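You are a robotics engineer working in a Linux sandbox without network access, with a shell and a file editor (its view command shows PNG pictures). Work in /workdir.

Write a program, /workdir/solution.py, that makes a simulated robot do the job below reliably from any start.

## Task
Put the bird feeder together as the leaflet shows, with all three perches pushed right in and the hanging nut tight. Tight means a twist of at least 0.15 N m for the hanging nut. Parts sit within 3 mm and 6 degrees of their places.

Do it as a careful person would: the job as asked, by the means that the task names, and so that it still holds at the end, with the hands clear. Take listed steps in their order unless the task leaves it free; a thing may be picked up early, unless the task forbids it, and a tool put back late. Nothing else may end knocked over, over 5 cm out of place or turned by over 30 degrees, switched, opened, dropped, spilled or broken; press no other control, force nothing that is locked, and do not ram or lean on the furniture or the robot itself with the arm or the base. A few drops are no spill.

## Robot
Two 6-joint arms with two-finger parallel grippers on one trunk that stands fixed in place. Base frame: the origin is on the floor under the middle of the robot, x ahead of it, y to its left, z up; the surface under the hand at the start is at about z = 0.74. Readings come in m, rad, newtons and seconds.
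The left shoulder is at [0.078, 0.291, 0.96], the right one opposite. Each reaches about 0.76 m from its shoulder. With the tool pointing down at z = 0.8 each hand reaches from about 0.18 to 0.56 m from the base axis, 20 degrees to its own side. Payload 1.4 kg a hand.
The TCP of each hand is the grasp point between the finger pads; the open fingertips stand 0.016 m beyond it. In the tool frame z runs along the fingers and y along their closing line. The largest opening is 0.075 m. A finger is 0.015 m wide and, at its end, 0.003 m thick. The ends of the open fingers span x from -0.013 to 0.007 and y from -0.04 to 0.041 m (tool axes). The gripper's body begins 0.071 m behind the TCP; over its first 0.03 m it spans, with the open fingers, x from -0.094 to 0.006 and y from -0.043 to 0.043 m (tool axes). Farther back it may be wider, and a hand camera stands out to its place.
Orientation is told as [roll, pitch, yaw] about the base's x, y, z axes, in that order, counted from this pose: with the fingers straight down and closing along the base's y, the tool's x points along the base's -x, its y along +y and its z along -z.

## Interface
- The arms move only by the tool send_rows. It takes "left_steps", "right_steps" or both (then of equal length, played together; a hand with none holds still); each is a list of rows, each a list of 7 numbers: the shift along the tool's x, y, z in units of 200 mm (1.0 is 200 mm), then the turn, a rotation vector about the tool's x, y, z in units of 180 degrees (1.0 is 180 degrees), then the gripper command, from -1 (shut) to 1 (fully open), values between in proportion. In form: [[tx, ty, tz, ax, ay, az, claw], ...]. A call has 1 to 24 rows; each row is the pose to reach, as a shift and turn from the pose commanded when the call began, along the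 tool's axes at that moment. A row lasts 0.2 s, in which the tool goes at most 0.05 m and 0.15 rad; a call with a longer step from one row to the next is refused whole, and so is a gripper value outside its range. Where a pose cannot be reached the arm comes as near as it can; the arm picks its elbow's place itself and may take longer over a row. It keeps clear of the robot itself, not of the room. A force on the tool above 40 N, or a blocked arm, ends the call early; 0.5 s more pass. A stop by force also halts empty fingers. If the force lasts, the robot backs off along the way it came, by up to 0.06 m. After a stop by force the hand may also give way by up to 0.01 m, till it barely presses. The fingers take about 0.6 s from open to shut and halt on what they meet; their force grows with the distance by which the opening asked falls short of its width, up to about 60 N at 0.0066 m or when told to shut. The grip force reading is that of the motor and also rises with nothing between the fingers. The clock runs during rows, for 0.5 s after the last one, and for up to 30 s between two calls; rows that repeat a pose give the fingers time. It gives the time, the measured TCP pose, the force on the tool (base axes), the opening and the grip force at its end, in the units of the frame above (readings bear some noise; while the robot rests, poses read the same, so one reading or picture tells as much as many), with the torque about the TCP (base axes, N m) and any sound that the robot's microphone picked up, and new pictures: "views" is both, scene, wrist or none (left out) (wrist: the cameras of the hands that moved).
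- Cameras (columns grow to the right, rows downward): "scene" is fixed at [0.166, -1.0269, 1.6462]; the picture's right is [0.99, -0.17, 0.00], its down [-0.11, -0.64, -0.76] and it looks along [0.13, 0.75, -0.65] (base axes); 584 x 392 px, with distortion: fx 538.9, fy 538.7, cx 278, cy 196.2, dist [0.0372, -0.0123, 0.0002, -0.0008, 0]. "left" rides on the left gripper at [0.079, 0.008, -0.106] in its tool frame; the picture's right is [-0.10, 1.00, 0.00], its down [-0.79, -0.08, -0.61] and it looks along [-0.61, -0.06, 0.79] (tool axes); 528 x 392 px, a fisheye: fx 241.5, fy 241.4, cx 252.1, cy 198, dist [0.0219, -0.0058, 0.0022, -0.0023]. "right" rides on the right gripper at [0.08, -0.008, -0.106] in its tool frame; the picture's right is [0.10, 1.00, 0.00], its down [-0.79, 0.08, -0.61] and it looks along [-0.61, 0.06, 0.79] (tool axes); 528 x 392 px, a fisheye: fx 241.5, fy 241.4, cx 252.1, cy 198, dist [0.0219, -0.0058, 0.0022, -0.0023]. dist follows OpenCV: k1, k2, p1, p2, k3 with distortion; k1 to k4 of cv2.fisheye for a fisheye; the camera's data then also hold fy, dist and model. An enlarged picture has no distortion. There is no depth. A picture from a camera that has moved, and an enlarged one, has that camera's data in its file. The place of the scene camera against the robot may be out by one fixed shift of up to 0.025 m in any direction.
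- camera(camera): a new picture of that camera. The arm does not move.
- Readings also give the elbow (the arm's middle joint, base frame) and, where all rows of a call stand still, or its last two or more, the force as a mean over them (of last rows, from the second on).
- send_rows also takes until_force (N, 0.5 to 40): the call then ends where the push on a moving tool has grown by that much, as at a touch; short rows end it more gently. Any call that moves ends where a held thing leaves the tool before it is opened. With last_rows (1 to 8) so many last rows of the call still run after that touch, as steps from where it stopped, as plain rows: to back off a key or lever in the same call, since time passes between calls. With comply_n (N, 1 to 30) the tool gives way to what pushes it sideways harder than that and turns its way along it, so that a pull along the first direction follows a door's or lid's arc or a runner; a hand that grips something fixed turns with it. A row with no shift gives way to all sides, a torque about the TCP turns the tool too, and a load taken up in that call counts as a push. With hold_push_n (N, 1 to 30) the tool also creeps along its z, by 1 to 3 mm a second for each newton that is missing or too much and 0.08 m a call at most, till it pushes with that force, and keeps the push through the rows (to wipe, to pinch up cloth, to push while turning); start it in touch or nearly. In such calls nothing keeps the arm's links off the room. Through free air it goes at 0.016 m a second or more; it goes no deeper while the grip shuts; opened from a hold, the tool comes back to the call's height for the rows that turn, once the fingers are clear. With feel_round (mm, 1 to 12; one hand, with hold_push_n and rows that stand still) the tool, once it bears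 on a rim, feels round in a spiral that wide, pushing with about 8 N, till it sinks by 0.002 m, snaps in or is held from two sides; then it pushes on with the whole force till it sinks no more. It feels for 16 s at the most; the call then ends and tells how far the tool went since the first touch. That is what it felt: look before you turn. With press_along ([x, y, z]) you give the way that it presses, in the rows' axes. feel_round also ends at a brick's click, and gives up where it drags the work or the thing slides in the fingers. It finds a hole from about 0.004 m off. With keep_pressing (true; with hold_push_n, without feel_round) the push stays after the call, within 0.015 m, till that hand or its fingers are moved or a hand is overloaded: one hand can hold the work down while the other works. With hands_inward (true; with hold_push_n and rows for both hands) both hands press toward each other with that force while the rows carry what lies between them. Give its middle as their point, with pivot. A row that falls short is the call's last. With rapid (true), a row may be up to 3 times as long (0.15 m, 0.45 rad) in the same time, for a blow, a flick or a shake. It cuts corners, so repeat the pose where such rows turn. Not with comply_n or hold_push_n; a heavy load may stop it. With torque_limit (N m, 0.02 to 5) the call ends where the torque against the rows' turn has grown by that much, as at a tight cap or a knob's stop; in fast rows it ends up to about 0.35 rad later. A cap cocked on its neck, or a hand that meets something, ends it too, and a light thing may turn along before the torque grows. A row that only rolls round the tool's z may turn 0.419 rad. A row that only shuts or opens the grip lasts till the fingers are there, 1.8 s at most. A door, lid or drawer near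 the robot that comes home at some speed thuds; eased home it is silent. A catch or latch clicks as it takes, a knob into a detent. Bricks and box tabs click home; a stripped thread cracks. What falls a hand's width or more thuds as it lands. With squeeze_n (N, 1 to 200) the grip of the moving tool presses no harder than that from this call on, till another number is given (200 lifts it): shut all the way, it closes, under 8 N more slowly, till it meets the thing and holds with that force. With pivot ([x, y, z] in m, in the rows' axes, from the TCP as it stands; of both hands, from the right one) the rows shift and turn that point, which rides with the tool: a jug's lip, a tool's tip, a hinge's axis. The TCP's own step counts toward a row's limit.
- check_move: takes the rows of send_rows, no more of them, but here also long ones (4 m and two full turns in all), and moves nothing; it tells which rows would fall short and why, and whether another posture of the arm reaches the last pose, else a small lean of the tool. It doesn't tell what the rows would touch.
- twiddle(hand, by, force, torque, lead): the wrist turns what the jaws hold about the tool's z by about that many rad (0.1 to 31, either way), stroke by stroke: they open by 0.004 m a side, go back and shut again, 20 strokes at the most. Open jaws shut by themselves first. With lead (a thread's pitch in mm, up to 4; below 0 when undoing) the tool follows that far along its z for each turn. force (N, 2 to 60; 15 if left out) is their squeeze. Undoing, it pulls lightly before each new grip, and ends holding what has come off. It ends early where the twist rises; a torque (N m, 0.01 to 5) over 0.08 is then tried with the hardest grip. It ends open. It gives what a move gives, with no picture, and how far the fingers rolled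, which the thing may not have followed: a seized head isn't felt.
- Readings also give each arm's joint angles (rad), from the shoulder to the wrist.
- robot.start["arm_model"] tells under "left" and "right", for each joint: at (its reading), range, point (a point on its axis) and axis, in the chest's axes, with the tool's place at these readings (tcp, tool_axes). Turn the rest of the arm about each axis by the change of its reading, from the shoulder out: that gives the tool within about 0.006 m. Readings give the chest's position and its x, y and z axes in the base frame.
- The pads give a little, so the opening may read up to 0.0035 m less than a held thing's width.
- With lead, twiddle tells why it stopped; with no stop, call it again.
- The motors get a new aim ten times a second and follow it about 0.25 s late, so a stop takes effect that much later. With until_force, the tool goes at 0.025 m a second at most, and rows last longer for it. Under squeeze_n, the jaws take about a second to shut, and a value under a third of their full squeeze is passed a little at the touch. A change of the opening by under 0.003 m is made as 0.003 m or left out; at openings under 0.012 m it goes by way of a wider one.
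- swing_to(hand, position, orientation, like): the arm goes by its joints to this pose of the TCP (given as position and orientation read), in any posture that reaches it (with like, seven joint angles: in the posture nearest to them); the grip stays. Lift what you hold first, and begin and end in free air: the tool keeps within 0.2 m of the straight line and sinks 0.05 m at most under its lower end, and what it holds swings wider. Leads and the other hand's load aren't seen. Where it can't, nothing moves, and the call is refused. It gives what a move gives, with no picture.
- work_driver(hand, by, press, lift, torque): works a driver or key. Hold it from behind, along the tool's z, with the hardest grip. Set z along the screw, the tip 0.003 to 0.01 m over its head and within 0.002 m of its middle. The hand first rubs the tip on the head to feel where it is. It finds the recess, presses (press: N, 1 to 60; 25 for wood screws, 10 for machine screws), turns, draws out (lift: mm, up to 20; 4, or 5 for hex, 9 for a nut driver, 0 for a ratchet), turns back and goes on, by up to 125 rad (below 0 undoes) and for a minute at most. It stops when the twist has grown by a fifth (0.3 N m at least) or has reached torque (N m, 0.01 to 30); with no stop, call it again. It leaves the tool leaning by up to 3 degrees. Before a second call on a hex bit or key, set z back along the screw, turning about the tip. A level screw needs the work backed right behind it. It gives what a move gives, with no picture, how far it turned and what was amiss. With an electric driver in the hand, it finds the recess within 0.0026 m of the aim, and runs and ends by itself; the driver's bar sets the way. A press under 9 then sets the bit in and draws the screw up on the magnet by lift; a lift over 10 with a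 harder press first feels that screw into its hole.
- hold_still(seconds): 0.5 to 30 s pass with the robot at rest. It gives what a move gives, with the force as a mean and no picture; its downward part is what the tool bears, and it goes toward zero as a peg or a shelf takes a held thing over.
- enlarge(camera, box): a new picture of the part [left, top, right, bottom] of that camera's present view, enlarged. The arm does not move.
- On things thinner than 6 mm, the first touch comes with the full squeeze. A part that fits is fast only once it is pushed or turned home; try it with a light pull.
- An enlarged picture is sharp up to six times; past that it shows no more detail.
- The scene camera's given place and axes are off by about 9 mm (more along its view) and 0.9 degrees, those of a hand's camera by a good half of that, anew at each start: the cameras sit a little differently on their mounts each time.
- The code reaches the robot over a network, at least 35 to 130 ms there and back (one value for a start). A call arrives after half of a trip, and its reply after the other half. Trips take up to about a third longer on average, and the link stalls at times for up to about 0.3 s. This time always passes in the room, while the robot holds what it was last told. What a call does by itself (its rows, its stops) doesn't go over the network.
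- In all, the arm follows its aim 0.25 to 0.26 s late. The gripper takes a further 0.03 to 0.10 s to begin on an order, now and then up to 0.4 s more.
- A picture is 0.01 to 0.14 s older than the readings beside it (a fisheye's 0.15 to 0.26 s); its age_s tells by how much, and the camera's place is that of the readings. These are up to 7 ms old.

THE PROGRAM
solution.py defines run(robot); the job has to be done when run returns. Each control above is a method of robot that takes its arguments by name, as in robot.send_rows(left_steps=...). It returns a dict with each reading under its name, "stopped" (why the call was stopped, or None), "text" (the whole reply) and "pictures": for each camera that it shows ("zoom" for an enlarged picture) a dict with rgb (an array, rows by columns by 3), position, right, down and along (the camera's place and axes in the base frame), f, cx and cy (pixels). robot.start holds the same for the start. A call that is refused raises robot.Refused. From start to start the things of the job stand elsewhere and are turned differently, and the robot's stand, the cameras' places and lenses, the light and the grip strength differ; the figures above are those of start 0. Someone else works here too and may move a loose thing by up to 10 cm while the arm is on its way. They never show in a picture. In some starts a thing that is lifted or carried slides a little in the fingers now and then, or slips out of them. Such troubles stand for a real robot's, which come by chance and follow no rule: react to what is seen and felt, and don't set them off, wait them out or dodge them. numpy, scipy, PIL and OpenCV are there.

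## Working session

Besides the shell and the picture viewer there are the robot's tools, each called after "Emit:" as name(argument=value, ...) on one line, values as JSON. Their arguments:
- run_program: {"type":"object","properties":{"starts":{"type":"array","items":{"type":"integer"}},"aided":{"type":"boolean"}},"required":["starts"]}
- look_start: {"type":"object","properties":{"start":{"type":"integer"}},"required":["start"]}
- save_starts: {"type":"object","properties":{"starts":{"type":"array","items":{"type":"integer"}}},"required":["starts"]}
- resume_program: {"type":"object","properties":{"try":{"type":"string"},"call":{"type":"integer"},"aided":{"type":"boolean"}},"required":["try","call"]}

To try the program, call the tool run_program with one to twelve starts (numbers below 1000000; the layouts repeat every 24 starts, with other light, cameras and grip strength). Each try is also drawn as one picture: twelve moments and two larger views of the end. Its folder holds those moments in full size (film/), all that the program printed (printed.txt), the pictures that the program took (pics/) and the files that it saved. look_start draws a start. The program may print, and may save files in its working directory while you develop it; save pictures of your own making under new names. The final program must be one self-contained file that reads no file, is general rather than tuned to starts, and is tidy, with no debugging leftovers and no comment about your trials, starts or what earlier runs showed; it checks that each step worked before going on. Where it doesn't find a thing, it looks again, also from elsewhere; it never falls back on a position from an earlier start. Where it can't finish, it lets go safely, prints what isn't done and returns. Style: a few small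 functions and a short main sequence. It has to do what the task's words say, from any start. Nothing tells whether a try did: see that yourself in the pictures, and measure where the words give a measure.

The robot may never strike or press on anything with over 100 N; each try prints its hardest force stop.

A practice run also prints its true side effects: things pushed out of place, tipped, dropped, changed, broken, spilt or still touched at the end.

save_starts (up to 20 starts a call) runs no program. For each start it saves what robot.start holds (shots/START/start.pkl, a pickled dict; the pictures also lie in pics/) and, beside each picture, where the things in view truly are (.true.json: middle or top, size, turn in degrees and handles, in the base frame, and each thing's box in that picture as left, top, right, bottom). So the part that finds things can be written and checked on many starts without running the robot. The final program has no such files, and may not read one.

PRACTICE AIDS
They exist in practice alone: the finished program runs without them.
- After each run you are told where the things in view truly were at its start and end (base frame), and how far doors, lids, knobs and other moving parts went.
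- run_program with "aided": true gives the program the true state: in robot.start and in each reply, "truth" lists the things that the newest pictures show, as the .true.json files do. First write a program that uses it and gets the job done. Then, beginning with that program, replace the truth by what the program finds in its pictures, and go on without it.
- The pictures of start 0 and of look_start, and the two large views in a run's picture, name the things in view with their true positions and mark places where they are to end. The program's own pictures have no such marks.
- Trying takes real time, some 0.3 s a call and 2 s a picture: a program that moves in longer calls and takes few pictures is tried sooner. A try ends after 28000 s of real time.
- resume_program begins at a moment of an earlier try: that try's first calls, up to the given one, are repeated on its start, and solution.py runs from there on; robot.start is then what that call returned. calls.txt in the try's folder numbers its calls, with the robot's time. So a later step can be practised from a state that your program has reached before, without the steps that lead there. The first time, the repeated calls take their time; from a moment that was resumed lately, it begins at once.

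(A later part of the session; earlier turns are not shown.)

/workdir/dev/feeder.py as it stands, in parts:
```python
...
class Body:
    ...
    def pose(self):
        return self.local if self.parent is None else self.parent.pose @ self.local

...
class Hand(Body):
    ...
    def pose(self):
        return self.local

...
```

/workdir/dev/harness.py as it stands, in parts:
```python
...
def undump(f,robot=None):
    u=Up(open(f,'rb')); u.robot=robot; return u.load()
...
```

View /workdir/pics/m.png

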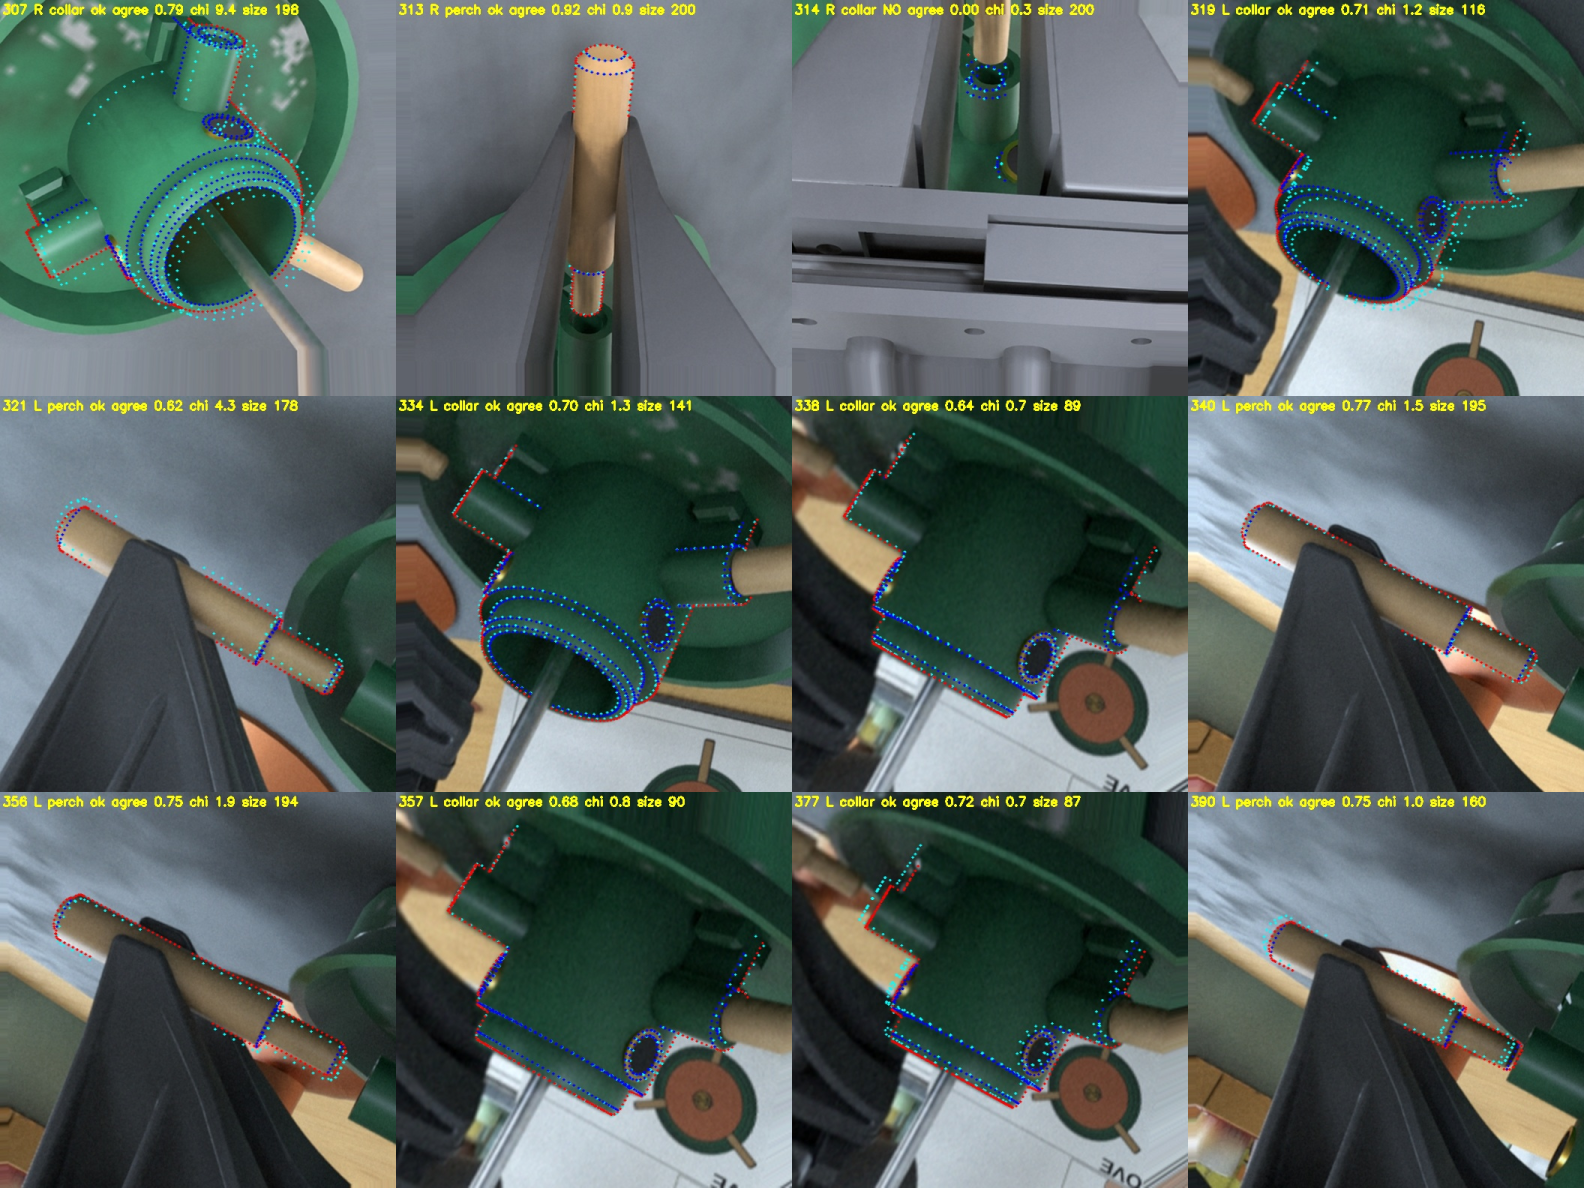

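```bash
cd /workdir; awk '$1>=396 && $1<=730' runs/061_start64/log.txt | grep -vE 'see . (roof|tube|nut|dish ok)' | cut -c1-130 | head -260
```

```text
 396  567.4    sink want 45.0 [-0.   3.9 49.7  0.7 -1.  -0.1] [-2.9, -2.5, 0.0]
 396  567.4    sink failed
 396  567.4 !! trouble: the perch does not go in
 396  567.4    at [('attempt', 1753), ('do_step', 1746), ('fit_perch', 1548), ('enter', 1516)]
 397  567.4 see R dish NO agree 0.00 chi 0.0 size 200 [0. 0. 0. 0. 0. 0.] 0.2s
 397  567.4 > sweep []
 399  573.0 > set_down right perch [ 0.29 -0.15]
 402  578.3 see R perch ok agree 0.92 chi 2.5 size 196 [-2.3 -1.5 -0.  -1.1 -0.7 -0.4] 0.1s
 404  581.0 > let_go 
 408  586.6 see R perch ok agree 0.96 chi 0.3 size 146 [-0.9 -0.6  2.  -0.   0.   0.3] 0.1s
 413  590.0 see R perch ok agree 0.92 chi 2.0 size 105 [-0.  -2.2 -0.1 -0.   0.  -0.2] 0.1s
 414  590.0 see R perch ok agree 0.98 chi 0.7 size 114 [ 0.  -0.4  0.  -0.  -0.   0.1] 0.2s
 415  590.0 > sweep []
 415  590.0 > grasp right perch
 418  625.6 see R perch ok agree 0.97 chi 5.1 size 200 [ 0.2  2.2 -0.9  0.2  0.   0.1] 0.2s
 420  627.4 see R perch ok agree 0.96 chi 6.6 size 200 [ 0.3  1.4 -0.4  0.2  0.   0. ] 0.2s
 422  631.2    grip r 0.0105 [1.1, 0.4, 1.9]
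 424  632.7 see R perch ok agree 0.92 chi 2.0 size 200 [ 2.6  0.5  0.1  0.  -0.3  0.4] 0.2s
 424  632.7 > set_down right perch [ 0.24 -0.  ]
 428  640.9 see R perch ok agree 0.96 chi 0.2 size 200 [-0.2 -0.2  0.2 -0.2 -0.   0.2] 0.2s
 430  643.7 > let_go 
 434  650.2 see R perch ok agree 0.98 chi 2.2 size 165 [-1.4 -2.8 -5.8  0.4  0.  -0.2] 0.2s
 435  653.9 > plan perch left 0.29 134s
 435  653.9 > grasp left perch
 439  662.0 see L perch ok agree 0.93 chi 3.6 size 196 [-0.2 -1.4  3.  -0.2 -0.   0. ] 0.2s
 441  663.9 see L perch ok agree 0.91 chi 0.4 size 200 [ 0.  -0.1  0.5  0.1 -0.  -0. ] 0.2s
 443  667.7    grip l 0.0105 [0.1, 1.2, 0.4]
 445  669.5 see L perch ok agree 0.82 chi 1.7 size 185 [ 0.2 -0.6  2.3 -0.3 -0.  -0.1] 0.2s
 448  675.4 see L collar ok agree 0.82 chi 4.1 size 200 [-1.5 -0.8  0.   0.1 -0.3 -1.2] 0.7s
 451  682.2 > enter 
 454  684.1 see L perch ok agree 0.83 chi 0.1 size 200 [-0.   0.   0.3  0.1 -0.1  0.1] 0.3s
 455  684.1 see L collar ok agree 0.82 chi 6.3 size 200 [-0.9 -2.4  0.4 -0.2  0.1 -0.4] 0.5s
 457  688.6 > watch_across 
 460  695.3 see R collar ok agree 0.75 chi 8.2 size 185 [-2.4 -0.3 -2.  -0.4 -0.   0.4] 0.6s
 462  695.3 see R perch ok agree 0.79 chi 3.6 size 195 [ 0.1 -0.9 -0.9 -0.3  0.3 -0.2] 0.2s
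 467  701.6    sink from [ 0.5  0.4 51.8 -0.5  1.5  0.5] doubt 0.74
 468  702.5    sink want 45.8 [ 0.  -2.4 46.9 -0.2 -0.1  0.1] [-0.6, -2.2, -0.1]
 469  703.5    sink want 39.8 [ 0.  -2.6 46.3  0.4 -1.6 -0.4] [-0.5, -2.0, 0.1]
 469  703.5    sink failed
 473  706.4 see L perch ok agree 0.73 chi 0.3 size 200 [-0.   0.3  0.4  0.2 -0.2  0.3] 0.2s
 474  706.4 see L collar ok agree 0.84 chi 1.7 size 200 [-0.6 -1.3 -0.1 -0.1  0.2 -0.4] 0.6s
 476  706.4 see R perch ok agree 0.78 chi 3.2 size 197 [ 1.  -0.4 -0.  -0.2  0.1 -0.3] 0.2s
 477  706.4 see R collar ok agree 0.76 chi 4.9 size 194 [-0.3  0.6 -0.5 -0.2 -0.3  0.2] 0.6s
 479  711.6 > watch_across 
 481  712.8 see R collar ok agree 0.74 chi 3.2 size 186 [-0.3  0.6 -0.6 -0.1 -0.2  0.1] 0.6s
 483  712.8 see R perch ok agree 0.82 chi 2.1 size 200 [ 0.3 -0.3  0.1 -0.  -0.1 -0.2] 0.2s
 486  717.3    sink from [ 0.3  0.3 51.4 -0.9 -0.  -0.1] doubt 0.51
 487  718.3    sink want 45.4 [ 0.  -2.3 46.3  0.  -0.4 -0.3] [0.9, -2.0, -0.4]
 488  719.2    sink want 39.4 [ 0.  -1.8 45.7  0.4 -1.2 -0.1] [-1.3, -3.0, -0.1]
 488  719.2    sink failed
 491  721.1 see L perch ok agree 0.75 chi 0.8 size 200 [-0.   0.6  0.9  0.3 -0.4  0.4] 0.2s
 492  721.1 see L collar ok agree 0.86 chi 0.8 size 200 [ 0.2 -0.8  0.2  0.   0.1 -0.4] 0.5s
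 494  721.1 see R perch ok agree 0.81 chi 1.5 size 197 [ 0.5 -0.5 -0.1 -0.1  0.2 -0.3] 0.2s
 495  721.1 see R collar ok agree 0.72 chi 4.5 size 187 [-0.4  0.9 -0.5 -0.1 -0.1  0.3] 0.7s
 498  726.4    sink from [-0.1  0.2 50.7 -0.2  0.1 -0.1] doubt 0.50
 499  727.4    sink want 44.7 [-0.   0.2 44.9 -0.  -0.   0.1] [0.1, -2.9, 0.2]
 500  728.3    sink want 38.7 [-0.   0.3 43.8  0.2 -0.6  0.2] [-2.2, -1.0, -0.4]
 500  728.3    sink failed
 503  730.2 see L perch ok agree 0.74 chi 0.9 size 200 [ 0.   0.7  1.1  0.2 -0.4  0.3] 0.2s
 504  730.2 see L collar ok agree 0.84 chi 1.1 size 200 [ 0.1 -0.7 -0.2 -0.   0.2 -0.1] 0.4s
 506  730.2 see R perch ok agree 0.79 chi 1.2 size 196 [ 0.3 -0.4  0.3  0.   0.2 -0.3] 0.2s
 507  730.2 see R collar ok agree 0.72 chi 4.7 size 187 [-0.4  0.9 -0.4 -0.1 -0.1  0.3] 0.5s
 509  735.0 > watch_across 
 511  736.1 see R collar ok agree 0.74 chi 2.6 size 192 [ 0.4 -0.5 -0.1 -0.1 -0.1  0. ] 0.5s
 513  736.1 see R perch ok agree 0.73 chi 5.8 size 199 [ 0.1 -0.6 -0.1  0.1  0.3 -0.1] 0.2s
 515  739.5    sink from [ 0.1  0.2 50.6 -0.3  0.3 -0.7] doubt 0.55
 516  740.5    sink want 44.6 [ 0.  -2.  46.6 -0.  -0.4 -0.3] [0.0, -2.2, -0.9]
 517  741.4    sink want 38.6 [ 0.  -1.8 45.8  0.3 -1.5  0.1] [-1.3, -3.5, -1.0]
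 517  741.4    sink failed
 521  744.4 see L perch ok agree 0.71 chi 0.6 size 200 [ 0.   0.6  0.8  0.1 -0.3  0.3] 0.2s
 522  744.4 see L collar ok agree 0.85 chi 1.4 size 200 [-0.7 -0.7 -0.2 -0.   0.2 -0.4] 0.5s
 524  744.4 see R perch ok agree 0.83 chi 1.9 size 194 [ 0.5 -0.6 -0.1 -0.1  0.1 -0.4] 0.2s
 525  744.4 see R collar ok agree 0.74 chi 2.5 size 193 [-0.1  0.5 -0.  -0.1 -0.2  0.1] 0.6s
 528  749.4    sink from [ 0.1  0.2 49.8 -0.2  0.3 -0. ] doubt 0.51
 529  750.4    sink want 43.8 [ 0.  -0.7 45.9  0.  -0.7  0.1] [-0.1, -1.5, 0.1]
 530  751.3    sink want 37.8 [ 0.  -0.2 44.5  0.3 -0.9 -0. ] [-2.4, -1.8, 0.2]
 530  751.3    sink failed
 530  751.3 !! trouble: the perch does not go in
 530  751.3    at [('attempt', 1753), ('do_step', 1746), ('fit_perch', 1548), ('enter', 1516)]
 531  751.3 > sweep []
 533  758.0 > set_down left perch [ 0.24 -0.  ]
 536  763.3 see L perch ok agree 0.87 chi 0.8 size 186 [-0.1  0.8  2.3  1.1 -0.2  0. ] 0.3s
 539  767.1 > let_go 
 543  773.3 see L perch ok agree 0.90 chi 0.7 size 153 [-0.7  4.6 -0.6  0.6  0.1  0.1] 0.2s
 552  779.3 see R perch ok agree 0.98 chi 23.9 size 69 [-5.4 -7.5 -6.9 -1.2 -0.2  0.3] 0.1s
 553  779.3 see R perch ok agree 0.97 chi 0.1 size 114 [ 0.1  0.2 -0.1  0.  -0.  -0. ] 0.1s
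 554  779.3 > sweep ['roof']
 556  779.3 > plan perch right 0.41 0s
 556  779.3 > grasp right perch
 559  789.6 see R perch ok agree 0.98 chi 8.7 size 200 [-1.2  3.5 -0.7  0.3  2.4  0.2] 0.2s
 561  791.5 see R perch ok agree 0.98 chi 9.9 size 200 [ 1.6  0.8 -0.8  0.5 -1.7 -0.3] 0.2s
 564  796.2    grip r 0.0103 [-0.1, -1.1, 5.9]
 567  799.5 see R perch ok agree 0.96 chi 1.9 size 200 [-0.7  1.4 -1.9 -0.2 -0.   0.5] 0.2s
 569  804.7 see R collar ok agree 0.73 chi 7.1 size 200 [ 0.5 -1.3 -1.5 -0.4  0.  -0.8] 0.8s
 572  810.4 > enter 
 574  811.3 see R perch ok agree 0.87 chi 0.0 size 200 [-0.   0.   0.1  0.1 -0.1  0. ] 0.2s
 575  811.3 see R collar ok agree 0.74 chi 0.2 size 200 [-0.3  0.1  0.2  0.  -0.  -0. ] 0.5s
 578  814.6    sink from [-0.3 -0.  52.4  0.1  0.2  0.2] doubt 0.45
 579  815.5    sink want 46.4 [ 0.  -0.8 46.9 -0.3 -0.2 -0.3] [-0.8, -1.5, 0.2]
 580  816.5    sink want 40.4 [ 0.  -0.7 46.5  0.  -1.3  0. ] [-3.4, -1.8, 1.3]
 580  816.5    sink failed
 584  819.9 see R perch ok agree 0.90 chi 0.1 size 200 [ 0.   0.   0.4  0.3 -0.4  0. ] 0.3s
 585  819.9 see R collar ok agree 0.70 chi 0.9 size 200 [-0.4  0.5  0.7  0.1 -0.1 -0.2] 0.5s
 587  824.0 > watch_across 
 589  827.3 see L collar ok agree 0.80 chi 5.2 size 198 [-1.5 -1.9 -0.2 -0.   0.1 -0.1] 0.7s
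 591  827.3 see L perch ok agree 0.77 chi 2.2 size 172 [ 0.3  0.1  0.3 -0.2  0.1  0.2] 0.2s
 595  832.8    sink from [-0.4  0.3 50.5 -0.1  0.4 -0.6] doubt 0.60
 596  833.8    sink want 44.5 [ 0.  -1.1 46.2 -0.1 -0.5 -0.1] [-1.4, -0.9, 0.7]
 597  834.7    sink want 38.5 [ 0.  -1.4 45.8  0.1 -1.8  0.2] [-3.9, -2.8, 2.4]
 597  834.7    sink failed
 601  838.2 see R perch ok agree 0.89 chi 0.3 size 200 [ 0.2  0.   0.3  0.5 -0.3 -0.1] 0.2s
 602  838.2 see R collar ok agree 0.74 chi 2.9 size 200 [-0.9  2.1  0.4  0.   0.  -0.2] 0.6s
 604  838.2 see L perch ok agree 0.77 chi 5.6 size 172 [ 0.9 -0.2  0.4 -0.3 -0.1  0.1] 0.2s
 605  838.2 see L collar ok agree 0.80 chi 2.4 size 200 [-0.2 -0.8 -0.4  0.1 -0.  -0. ] 0.5s
 610  844.9    sink from [-0.8  0.2 51.3  0.1  0.   0.1] doubt 0.49
 611  845.9    sink want 45.3 [ 0.  -2.2 47.   0.1 -0.2  0.1] [-2.1, -1.9, -0.3]
 612  846.8    sink want 39.3 [ 0.  -1.9 46.1 -0.3 -1.3  0.4] [-2.8, -2.7, 0.2]
 612  846.8    sink failed
 615  849.3 see R perch ok agree 0.89 chi 0.1 size 200 [-0.1 -0.1  0.1  0.1 -0.  -0. ] 0.2s
 616  849.3 see R collar ok agree 0.69 chi 0.7 size 200 [ 0.4  0.8  0.3 -0.   0.   0.3] 0.5s
 618  849.3 see L perch ok agree 0.79 chi 0.5 size 173 [-0.1  0.1  0.1 -0.1  0.1  0.1] 0.3s
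 619  849.3 see L collar ok agree 0.80 chi 1.6 size 200 [-0.1 -0.6 -0.3  0.1 -0.  -0.1] 0.6s
 621  854.2 > watch_across 
 623  855.3 see L collar ok agree 0.86 chi 2.7 size 199 [ 0.7 -0.4  0.2  0.  -0.1 -0.1] 0.4s
 625  855.3 see L perch ok agree 0.77 chi 0.5 size 177 [-0.2  0.2  0.3 -0.1  0.1  0. ] 0.2s
 628  859.5    sink from [-0.8 -0.  52.3  0.2  0.7  0.3] doubt 0.40
 629  860.5    sink want 46.3 [ 0.  -1.3 46.7 -0.1 -0.3  0.1] [-1.2, -1.4, 0.1]
 630  861.4    sink want 40.3 [ 0.  -1.6 46.2 -0.2 -1.4  0.2] [-3.4, -1.8, 1.3]
 630  861.4    sink failed
 633  863.9 see R perch ok agree 0.87 chi 0.1 size 200 [-0.1 -0.1  0.2  0.2 -0.1 -0. ] 0.2s
 634  863.9 see R collar ok agree 0.68 chi 0.4 size 200 [-0.1  0.6  0.3  0.   0.  -0.2] 0.5s
 636  863.9 see L perch ok agree 0.74 chi 0.7 size 177 [ 0.2 -0.1  0.1 -0.2 -0.   0.1] 0.2s
 637  863.9 see L collar ok agree 0.83 chi 1.1 size 200 [-0.4 -0.1 -0.1  0.1 -0.   0.1] 0.6s
 643  871.7    sink from [-0.3  0.3 53.2 -0.3  0.8 -0. ] doubt 0.49
 644  873.2    sink want 47.2 [ 0.  -0.5 45.7 -0.   0.3 -0.1] [-1.2, -1.6, 0.4]
 645  874.2    sink want 41.2 [ 0.  -0.9 45.  -0.1 -0.8 -0.2] [-2.2, -2.6, 1.0]
 646  875.1    sink want 35.2 [ 0.  -2.8 44.9 -0.1 -2.2  0.3] [-3.4, -2.9, 3.0]
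 646  875.1    sink failed
 646  875.1 !! trouble: the perch does not go in
 646  875.1    at [('attempt', 1753), ('do_step', 1746), ('fit_perch', 1548), ('enter', 1516)]
 647  875.1 > sweep []
 648  879.0 > set_down right perch [ 0.24 -0.  ]
 650  883.0 see R perch ok agree 0.91 chi 0.8 size 200 [-0.1 -0.   1.9  2.2  0.7  0.1] 0.2s
 652  886.3 > let_go 
 656  892.9 see R perch ok agree 0.98 chi 1.9 size 161 [ 2.9 -3.1 -4.8  0.1  0.  -0.5] 0.2s
 661  897.4 see R perch ok agree 0.98 chi 2.9 size 71 [ 0.7 -2.1 -1.4 -0.3 -0.   0. ] 0.2s
 662  897.4 see R perch ok agree 0.96 chi 0.8 size 114 [ 0.4 -0.4 -0.2 -0.  -0.  -0.1] 0.1s
 663  897.4 > sweep []
 663  897.4 > plan perch right 0.43 0s
 663  897.4 > grasp right perch
 666  905.7 see R perch ok agree 0.98 chi 7.2 size 200 [-1.2  3.1 -1.3  0.3 -0.1  0.5] 0.1s
 668  907.8 see R perch ok agree 0.98 chi 2.4 size 200 [-0.4  1.5 -0.5  0.1  0.1  0.1] 0.1s
 672  913.4    grip r 0.0105 [-1.7, -1.1, 6.0]
 675  916.7 see R perch ok agree 0.96 chi 1.5 size 200 [-0.6  0.8 -2.1 -0.2 -0.   0.4] 0.1s
 677  921.8 see R collar ok agree 0.76 chi 5.0 size 200 [ 0.1 -0.8 -1.2 -0.3  0.1 -0.8] 0.6s
 680  927.1 > enter 
 683  929.0 see R perch ok agree 0.88 chi 0.0 size 200 [ 0.1  0.  -0.   0.  -0.1  0. ] 0.2s
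 684  929.0 see R collar ok agree 0.67 chi 0.9 size 200 [-0.5  0.6  0.3  0.1  0.1 -0.1] 0.4s
 688  933.4    sink from [-0.  -0.5 52.8 -0.   0.3 -0.1] doubt 0.45
 689  934.4    sink want 46.8 [ 0.  -0.2 46.4  0.1  0.1 -0.1] [-1.2, -1.7, -0.3]
 690  935.3    sink want 40.8 [ 0.  -0.4 46.1 -0.2 -1.1  0.2] [-3.1, -1.2, 2.5]
 690  935.3    sink failed
 696  940.2 see R perch ok agree 0.89 chi 0.0 size 200 [ 0.1  0.   0.1  0.1 -0.2 -0. ] 0.2s
 697  940.2 see R collar ok agree 0.73 chi 4.0 size 200 [-1.9  1.6 -0.   0.   0.  -0.3] 0.5s
 699  943.4 > watch_across 
 701  946.8 see L collar ok agree 0.81 chi 4.5 size 198 [-0.4 -1.9 -0.3 -0.   0.1  0.1] 0.7s
 703  946.8 see L perch ok agree 0.80 chi 1.0 size 172 [ 0.3  0.3 -0.1 -0.2  0.1  0.2] 0.1s
 707  952.1    sink from [ 0.1  0.3 51.5 -0.2  0.8 -0.4] doubt 0.44
 708  953.7    sink want 45.5 [-0.   0.8 44.2  0.1  0.6  0. ] [-1.4, -1.8, -0.1]
 709  954.7    sink want 39.5 [-0.   0.4 40.2  0.  -0.2  0. ] [-1.4, -0.5, -0.7]
 710  955.6    sink want 32.0 [ 0.  -0.3 32.2 -0.  -0.3  0.1] [-1.0, -1.3, 0.4]
 712  957.9 > let_go 
 714  961.0 > confirm 
 717  967.1 see R collar ok agree 0.77 chi 2.8 size 161 [ 1.9  0.3  1.1  0.2 -0.3  1.1] 0.5s
 718  967.1 see R perch ok agree 0.96 chi 0.8 size 183 [ 0.2 -0.2  1.   1.2 -1.4  0.1] 0.2s
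 718  967.1    perch out -0.1
 719  967.1    truth [('dish', 0.0, 0, 0), ('cone', 1.0, 13, 0), ('coll', 7.8, 13, 0), ('perc', 68.1, 25, 94), ('perc', 66.7, 27, 
 719  967.1 MARK s4 call 719
 726  978.1 see R perch ok agree 0.96 chi 0.5 size 112 [ 0.2 -0.4  0.2 -0.  -0.1  0.1] 0.1s
 727  978.1 > sweep []
 727  978.1 > grasp left dish
```

```bash
cd /workdir; sed -n '341,352p' runs/061_start64/calls.txt | cut -c1-420; python3 - <<'E'
import sys; sys.path.insert(0,'dev')
from harness import *
for n in (305,321,340,356,390,462,513,591,703):
    b,side,i,ref,a=undump(f'runs/061_start64/m/{n:04d}.pkl')
    print(n,[(a.friction*1e3).round(1) for a in b.arms], b.right.joints, b.dish.pose[:2,3])
E
```

```text
341 521.4 s send_rows
342 522.4 s send_rows
343 523.3 s send_rows
344 524.3 s send_rows
345 525.2 s send_rows
346 526.2 s send_rows
347 527.1 s send_rows
348 528.1 s send_rows
349 529.8 s send_rows
350 531.4 s send_rows
351 532.9 s send_rows
352 533.9 s send_rows
305 [array([ 4.3, 10.6,  8.6,  6.7,  8.3,  5.3]), array([3. , 9.4, 6.3, 6.3, 7.1, 5.4])] [0.55 0.26 2.25 0.66 1.51 0.54] [0.39 0.06]
321 [array([ 4.3, 10.6,  8.6,  6.7,  8.3,  5.3]), array([3. , 9.4, 7. , 6.4, 7.4, 5.4])] [ 0.59  0.95  1.36  1.    0.87 -0.22] [0.39 0.06]
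340 [array([ 4.3, 10.6,  8.6,  6.7,  8.3,  5.3]), array([3.3, 9.4, 8. , 6.4, 9.4, 5.4])] [ 0.57  0.96  1.38  0.99  0.84 -0.25] [0.39 0.06]
356 [array([ 4.3, 10.6,  8.6,  6.7,  8.3,  5.3]), array([3.4, 9.4, 8.7, 5.7, 8.2, 5.1])] [ 0.58  0.96  1.36  1.    0.85 -0.25] [0.39 0.06]
390 [array([ 4.3, 10.6,  8.6,  6.7,  8.3,  5.3]), array([ 3.1, 11.4,  9.7,  6.1,  9.1,  5. ])] [ 0.59  1.01  1.23  1.12  0.91 -0.28] [0.39 0.06]
462 [array([ 4.2, 11.6,  8.7,  7.4,  7.9,  5.6]), array([ 3.1, 11.6, 10.7,  5.4,  9.2,  5.4])] [0.35 0.87 1.43 1.03 0.93 1.57] [0.39 0.06]
513 [array([ 6.9, 12.8,  8.9,  7.1,  6.9,  7.1]), array([ 3.1, 11.6, 10.7,  5.4,  9.2,  5.4])] [0.35 0.88 1.43 1.04 0.94 1.56] [0.4  0.06]
591 [array([ 6.3, 13.9,  9.9,  7.8,  6.7,  6.5]), array([ 3.7, 12.6, 10.1,  5.6,  9.5,  5.4])] [0.87 0.41 2.11 0.15 1.6  0.15] [0.4  0.06]
703 [array([ 6.3, 13.9,  9.9,  7.8,  6.7,  6.5]), array([ 3.2, 15.1, 10.7,  5.1,  8.6,  5.5])] [0.88 0.42 2.11 0.14 1.63 0.17] [0.39 0.06]
```

```bash
cd /workdir; awk '$1>=719' runs/061_start64/log.txt | grep -vE 'see . (roof|tube|nut|perch)' | cut -c1-200 | head -60; cat dev/fake.py
```

```text
 719  967.1    truth [('dish', 0.0, 0, 0), ('cone', 1.0, 13, 0), ('coll', 7.8, 13, 0), ('perc', 68.1, 25, 94), ('perc', 66.7, 27, 94)]
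 719  967.1 MARK s4 call 719
 723  978.1 see L dish ok agree 0.82 chi 5.8 size 199 [-0.9  2.4 -2.6  0.3  0.2  0.1] 0.4s
 727  978.1 > sweep []
 727  978.1 > grasp left dish
 731  995.4 see L dish ok agree 0.82 chi 3.6 size 200 [-0.5 -1.7 -1.  -0.2  0.2  0. ] 0.3s
 733  997.5 see L dish ok agree 0.78 chi 1.6 size 200 [ 0.8  0.  -0.6  0.   0.   0. ] 0.3s
 735 1001.6    grip l 0.0057 [-0.3, 0.0, 2.3]
 738 1004.7 see L dish ok agree 0.85 chi 5.0 size 194 [11.4 -9.8  0.8 -3.3 -3.9 -0.2] 0.4s
 738 1004.7 > set_down left dish [0.22 0.02]
 738 1004.7 !! trouble: no free way for the left arm
 738 1004.7    at [('attempt', 1753), ('do_step', 1746), ('fit_perch', 1541), ('prepare', 1465), ('arrange', 1458), ('set_down', 1419), ('travel', 930)]
 738 1004.7 > sweep []
 738 1004.7 > set_down left dish [0.39 0.06]
 740 1027.1 see L dish ok agree 0.82 chi 6.1 size 185 [ 0.  -0.  -0.1 -0.2  0.  -9.5] 0.5s
 742 1031.6 > let_go 
 747 1037.6 see L collar ok agree 0.64 chi 2.3 size 160 [-2.9  1.  -1.3  0.1  0.3 -1.2] 0.5s
 748 1037.6 see L dish ok agree 0.76 chi 2.7 size 200 [ 0.6 -0.5 -0.4 -0.2  0.1  0. ] 0.4s
 750 1042.0 see L dish ok agree 0.78 chi 3.9 size 200 [-2.   1.7 -1.5  0.1  0.3  0.2] 0.4s
 754 1042.0 > sweep []
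 754 1042.0 > grasp left dish
 758 1059.3 see L dish ok agree 0.80 chi 2.3 size 200 [-1.  -0.6 -0.8 -0.1  0.2  0.1] 0.5s
 760 1061.5 see L dish ok agree 0.79 chi 2.6 size 200 [ 0.6  0.8 -0.4  0.1  0.   0.1] 0.4s
 763 1066.6    grip l 0.0054 [2.1, -1.7, -0.4]
 766 1069.8 see L dish ok agree 0.85 chi 4.3 size 194 [ 9.9 -9.   1.1 -3.  -3.3 -0.1] 0.3s
 766 1069.8 > set_down left dish [0.22 0.02]
 766 1069.8 !! trouble: no free way for the left arm
 766 1069.8    at [('attempt', 1753), ('do_step', 1746), ('fit_perch', 1541), ('prepare', 1465), ('arrange', 1458), ('set_down', 1419), ('travel', 930)]
 766 1069.8 > sweep []
 766 1069.8 > set_down left dish [0.39 0.06]
 768 1084.2 see L dish ok agree 0.82 chi 5.1 size 187 [ 0.2 -0.2 -0.5 -0.3 -0.2 -8.6] 0.4s
 772 1090.6 > let_go 
 777 1096.7 see L collar ok agree 0.55 chi 2.5 size 160 [-4.8  1.5 -1.3  0.   0.3 -2.1] 0.6s
 778 1096.7 see L dish ok agree 0.76 chi 2.4 size 200 [ 0.4 -0.1 -0.1 -0.2  0.  -0.2] 0.3s
 780 1101.1 see L dish ok agree 0.81 chi 3.9 size 199 [-2.9  1.2 -1.6  0.1  0.3 -0.2] 0.4s
 784 1101.1 > sweep []
 784 1101.1 > grasp left dish
 788 1118.4 see L dish ok agree 0.80 chi 1.8 size 200 [-1.   0.5 -0.7 -0.   0.2  0. ] 0.4s
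 790 1120.5 see L dish ok agree 0.77 chi 0.5 size 200 [ 0.1 -0.4 -0.1 -0.1  0.1 -0. ] 0.6s
 793 1125.7    grip l 0.0054 [-0.1, 1.0, 2.0]
 796 1128.8 see L dish ok agree 0.83 chi 5.8 size 194 [ 9.5 -8.9  2.6 -3.  -3.1 -0. ] 0.4s
 796 1128.8 > set_down left dish [0.22 0.02]
 796 1128.8 !! trouble: no free way for the left arm
 796 1128.8    at [('attempt', 1753), ('do_step', 1746), ('fit_perch', 1541), ('prepare', 1465), ('arrange', 1458), ('set_down', 1419), ('travel', 930)]
 796 1128.8 > sweep []
 796 1128.8 > set_down left dish [0.4  0.07]
 798 1141.9 see L dish ok agree 0.86 chi 0.2 size 184 [-0.2  0.   0.2 -0.   0.  -1.5] 0.3s
 802 1146.8 > let_go 
 807 1153.3 see L collar ok agree 0.71 chi 2.9 size 174 [-2.7  1.2 -1.4 -0.   0.4  0.3] 0.5s
 808 1153.3 see L dish ok agree 0.74 chi 3.3 size 200 [ 0.1  0.2  0.2 -0.1  0.   0. ] 0.4s
 810 1157.8 see L dish ok agree 0.81 chi 8.1 size 200 [-2.6  3.2 -2.2  0.3  0.3  0.1] 0.4s
 814 1157.8 > sweep []
 814 1157.8 > grasp left dish
 818 1174.3 see L dish ok agree 0.80 chi 2.6 size 200 [-1.2 -0.9 -0.3 -0.2  0.2  0. ] 0.4s
 821 1177.3 see L dish ok agree 0.79 chi 0.8 size 200 [ 0.  -0.3  0.3 -0.1  0.   0. ] 0.3s
 824 1182.2    grip l 0.0057 [-1.4, 1.6, 0.3]
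 827 1185.3 see L dish ok agree 0.86 chi 6.2 size 194 [ 11.7 -10.6   1.4  -3.6  -3.8  -0.4] 0.3s
 827 1185.3 > set_down left dish [0.22 0.02]
 827 1185.3 !! trouble: no free way for the left arm
 827 1185.3    at [('attempt', 1753), ('do_step', 1746), ('fit_perch', 1541), ('prepare', 1465), ('arrange', 1458), ('set_down', 1419), ('travel', 930)]
"a kinematic stand-in: perfect perception, for the planning"
import sys; sys.path.insert(0,'/workdir/dev')
from harness import *
class Fake:
    class Refused(Exception): pass
    def __init__(s,n):
        s.start=pickle.load(open(f'/workdir/shots/{n}/start.pkl','rb')); s.T={h:tool_pose(s.start,h) for h in('left','right')}; s.r=dict(s.start,stopped=None,text='',pictures={}); s.n=0; s.turns=0
    def send_rows(s,**k):
        for h in s.T:
            if h+'_steps' in k:
                R=array(k[h+'_steps']); P=frame(R[:,:3]*.2,R[:,3:6]*pi); d=twist_between(np.r_[SAME[None],P[:-1]],P)
                assert len(R)<=24 and norm(d[:,:3]).max()<.05 and norm(d[:,3:]).max()<.15,(len(R),d)
                arm=getattr(G.bench,h); s.T[h]=s.T[h]@P[-1]
                s.r[h+'_position']=s.T[h][:3,3]; s.r[h+'_orientation']=Rotation.from_matrix(s.T[h][:3,:3]@FINGERS_DOWN[:3,:3]).as_euler('xyz')
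                if R[-1,6]>-1: s.r[h+'_finger_gap']=(R[-1,6]+1)/2*.075
                elif 'squeeze_n' in k:
                    near=[p for p in G.bench.parts if p.known and G.bench.distance(apply(arm.pose,Z[None]*.01),[q for q in G.bench.parts if q is not p],False)[0]<.002]
                    p=min(near,key=lambda p:p.kind.radius,default=None)
                    s.r[h+'_finger_gap']=0 if p is None else .005 if p.kind is NUT and p.parent is G.bench.dish else GRIPS[p.kind].width
                s.turns+='torque_limit' in k; s.r['stopped']='torque' if 'torque_limit' in k and s.turns>20 else None
        return s.r
def truths(n):
    T={}
    for f in sorted(glob.glob(f'/workdir/shots/{n}/pics/*.true.json')):
        d=json.load(open(f)); d=d if isinstance(d,list) else d.get('things',d)
        for t in d: T.setdefault(t['name'].split()[-1],{})[tuple(t['centre'])]=t.get('yaw',0)
    return T
def setup(n,seed=0):
    G.n=0; b=G.bench=Bench(Spy(Fake(n))); T=truths(n); dice=np.random.default_rng(n+100*seed); perch=sorted(T['perch'],key=lambda c:-c[1])
    for a in b.arms:
        a.friction=np.full(6,1e-9); a.values[a.OFFSETS]=dice.normal(0,1,6)*array([.5,.5,.5,3,1,2.5])*DEG; a.read(tool_pose(b.robot.start,a.side))
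    for p in b.parts:
        c=perch[b.perches.index(p)] if p.kind is PERCH else list(T[p.kind.name])[0]; yaw=T[p.kind.name][c]*DEG
        p.rest(c[0],c[1],{PERCH:pi,NUT:yaw-pi/2}.get(p.kind,yaw),1)
    b.board=array([perch[0][0]+.069,perch[0][1]+.172])+np.outer((-.5,.5),BOARD_SIZE); b.floor=BOARD
    for p,c in zip(b.perches,b.cradles): c.local=p.pose; c.known=True
    b.belief.cov*=1e-2; return b
notes=[]
def wrapf(name,fmt):
    f=getattr(F,name)
    def g(*a,**k):
        t=time.time(); r=f(*a,**k); s=fmt(a,r,time.time()-t)
        if s: notes.append(s)
        return r
    setattr(F,name,g)
wrapf('set_down',lambda a,r,t:'[%s>%.2f,%.2f]'%(a[1].kind.name[:4],*a[2][:2,3]))
wrapf('prepare',lambda a,r,t:'%s:%s%.2f%s'%(a[1].kind.name[:3],r[0].side[0].upper(),a[2](0)[0],'(%ds)'%t if t>20 else ''))
F.look=lambda arm,part:True; F.print=lambda s:notes.append('!!'+s); G.moves=False; G.quiet=True
def job(n,seed=0):
    b=setup(n,seed); notes.clear(); t=time.time()
    for step,part in F.steps(b):
        for b.good in (.15,.3):
            try:
                F.free_hands(b); notes.extend(['turn:%.2f'%F.plan_turning(b)[0]] if step is F.tighten else []); dump(b,f'/tmp/fk_{n}.pkl'); getattr(F,step.__name__)(b,part); break
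            except Trouble as e: notes.append('!!%s(%s)'%(e,traceback.extract_tb(e.__traceback__)[-3:][0].name))
        else: break
    else:
        try: F.free_hands(b)
        except Trouble as e: notes.append('!!end %s'%e)
    print(n,' '.join(notes),'| %d calls %ds'%(G.n,time.time()-t),flush=True)
if __name__=='__main__':
    for n in sys.argv[1:]: job(int(n)%24,int(n)//24)
```

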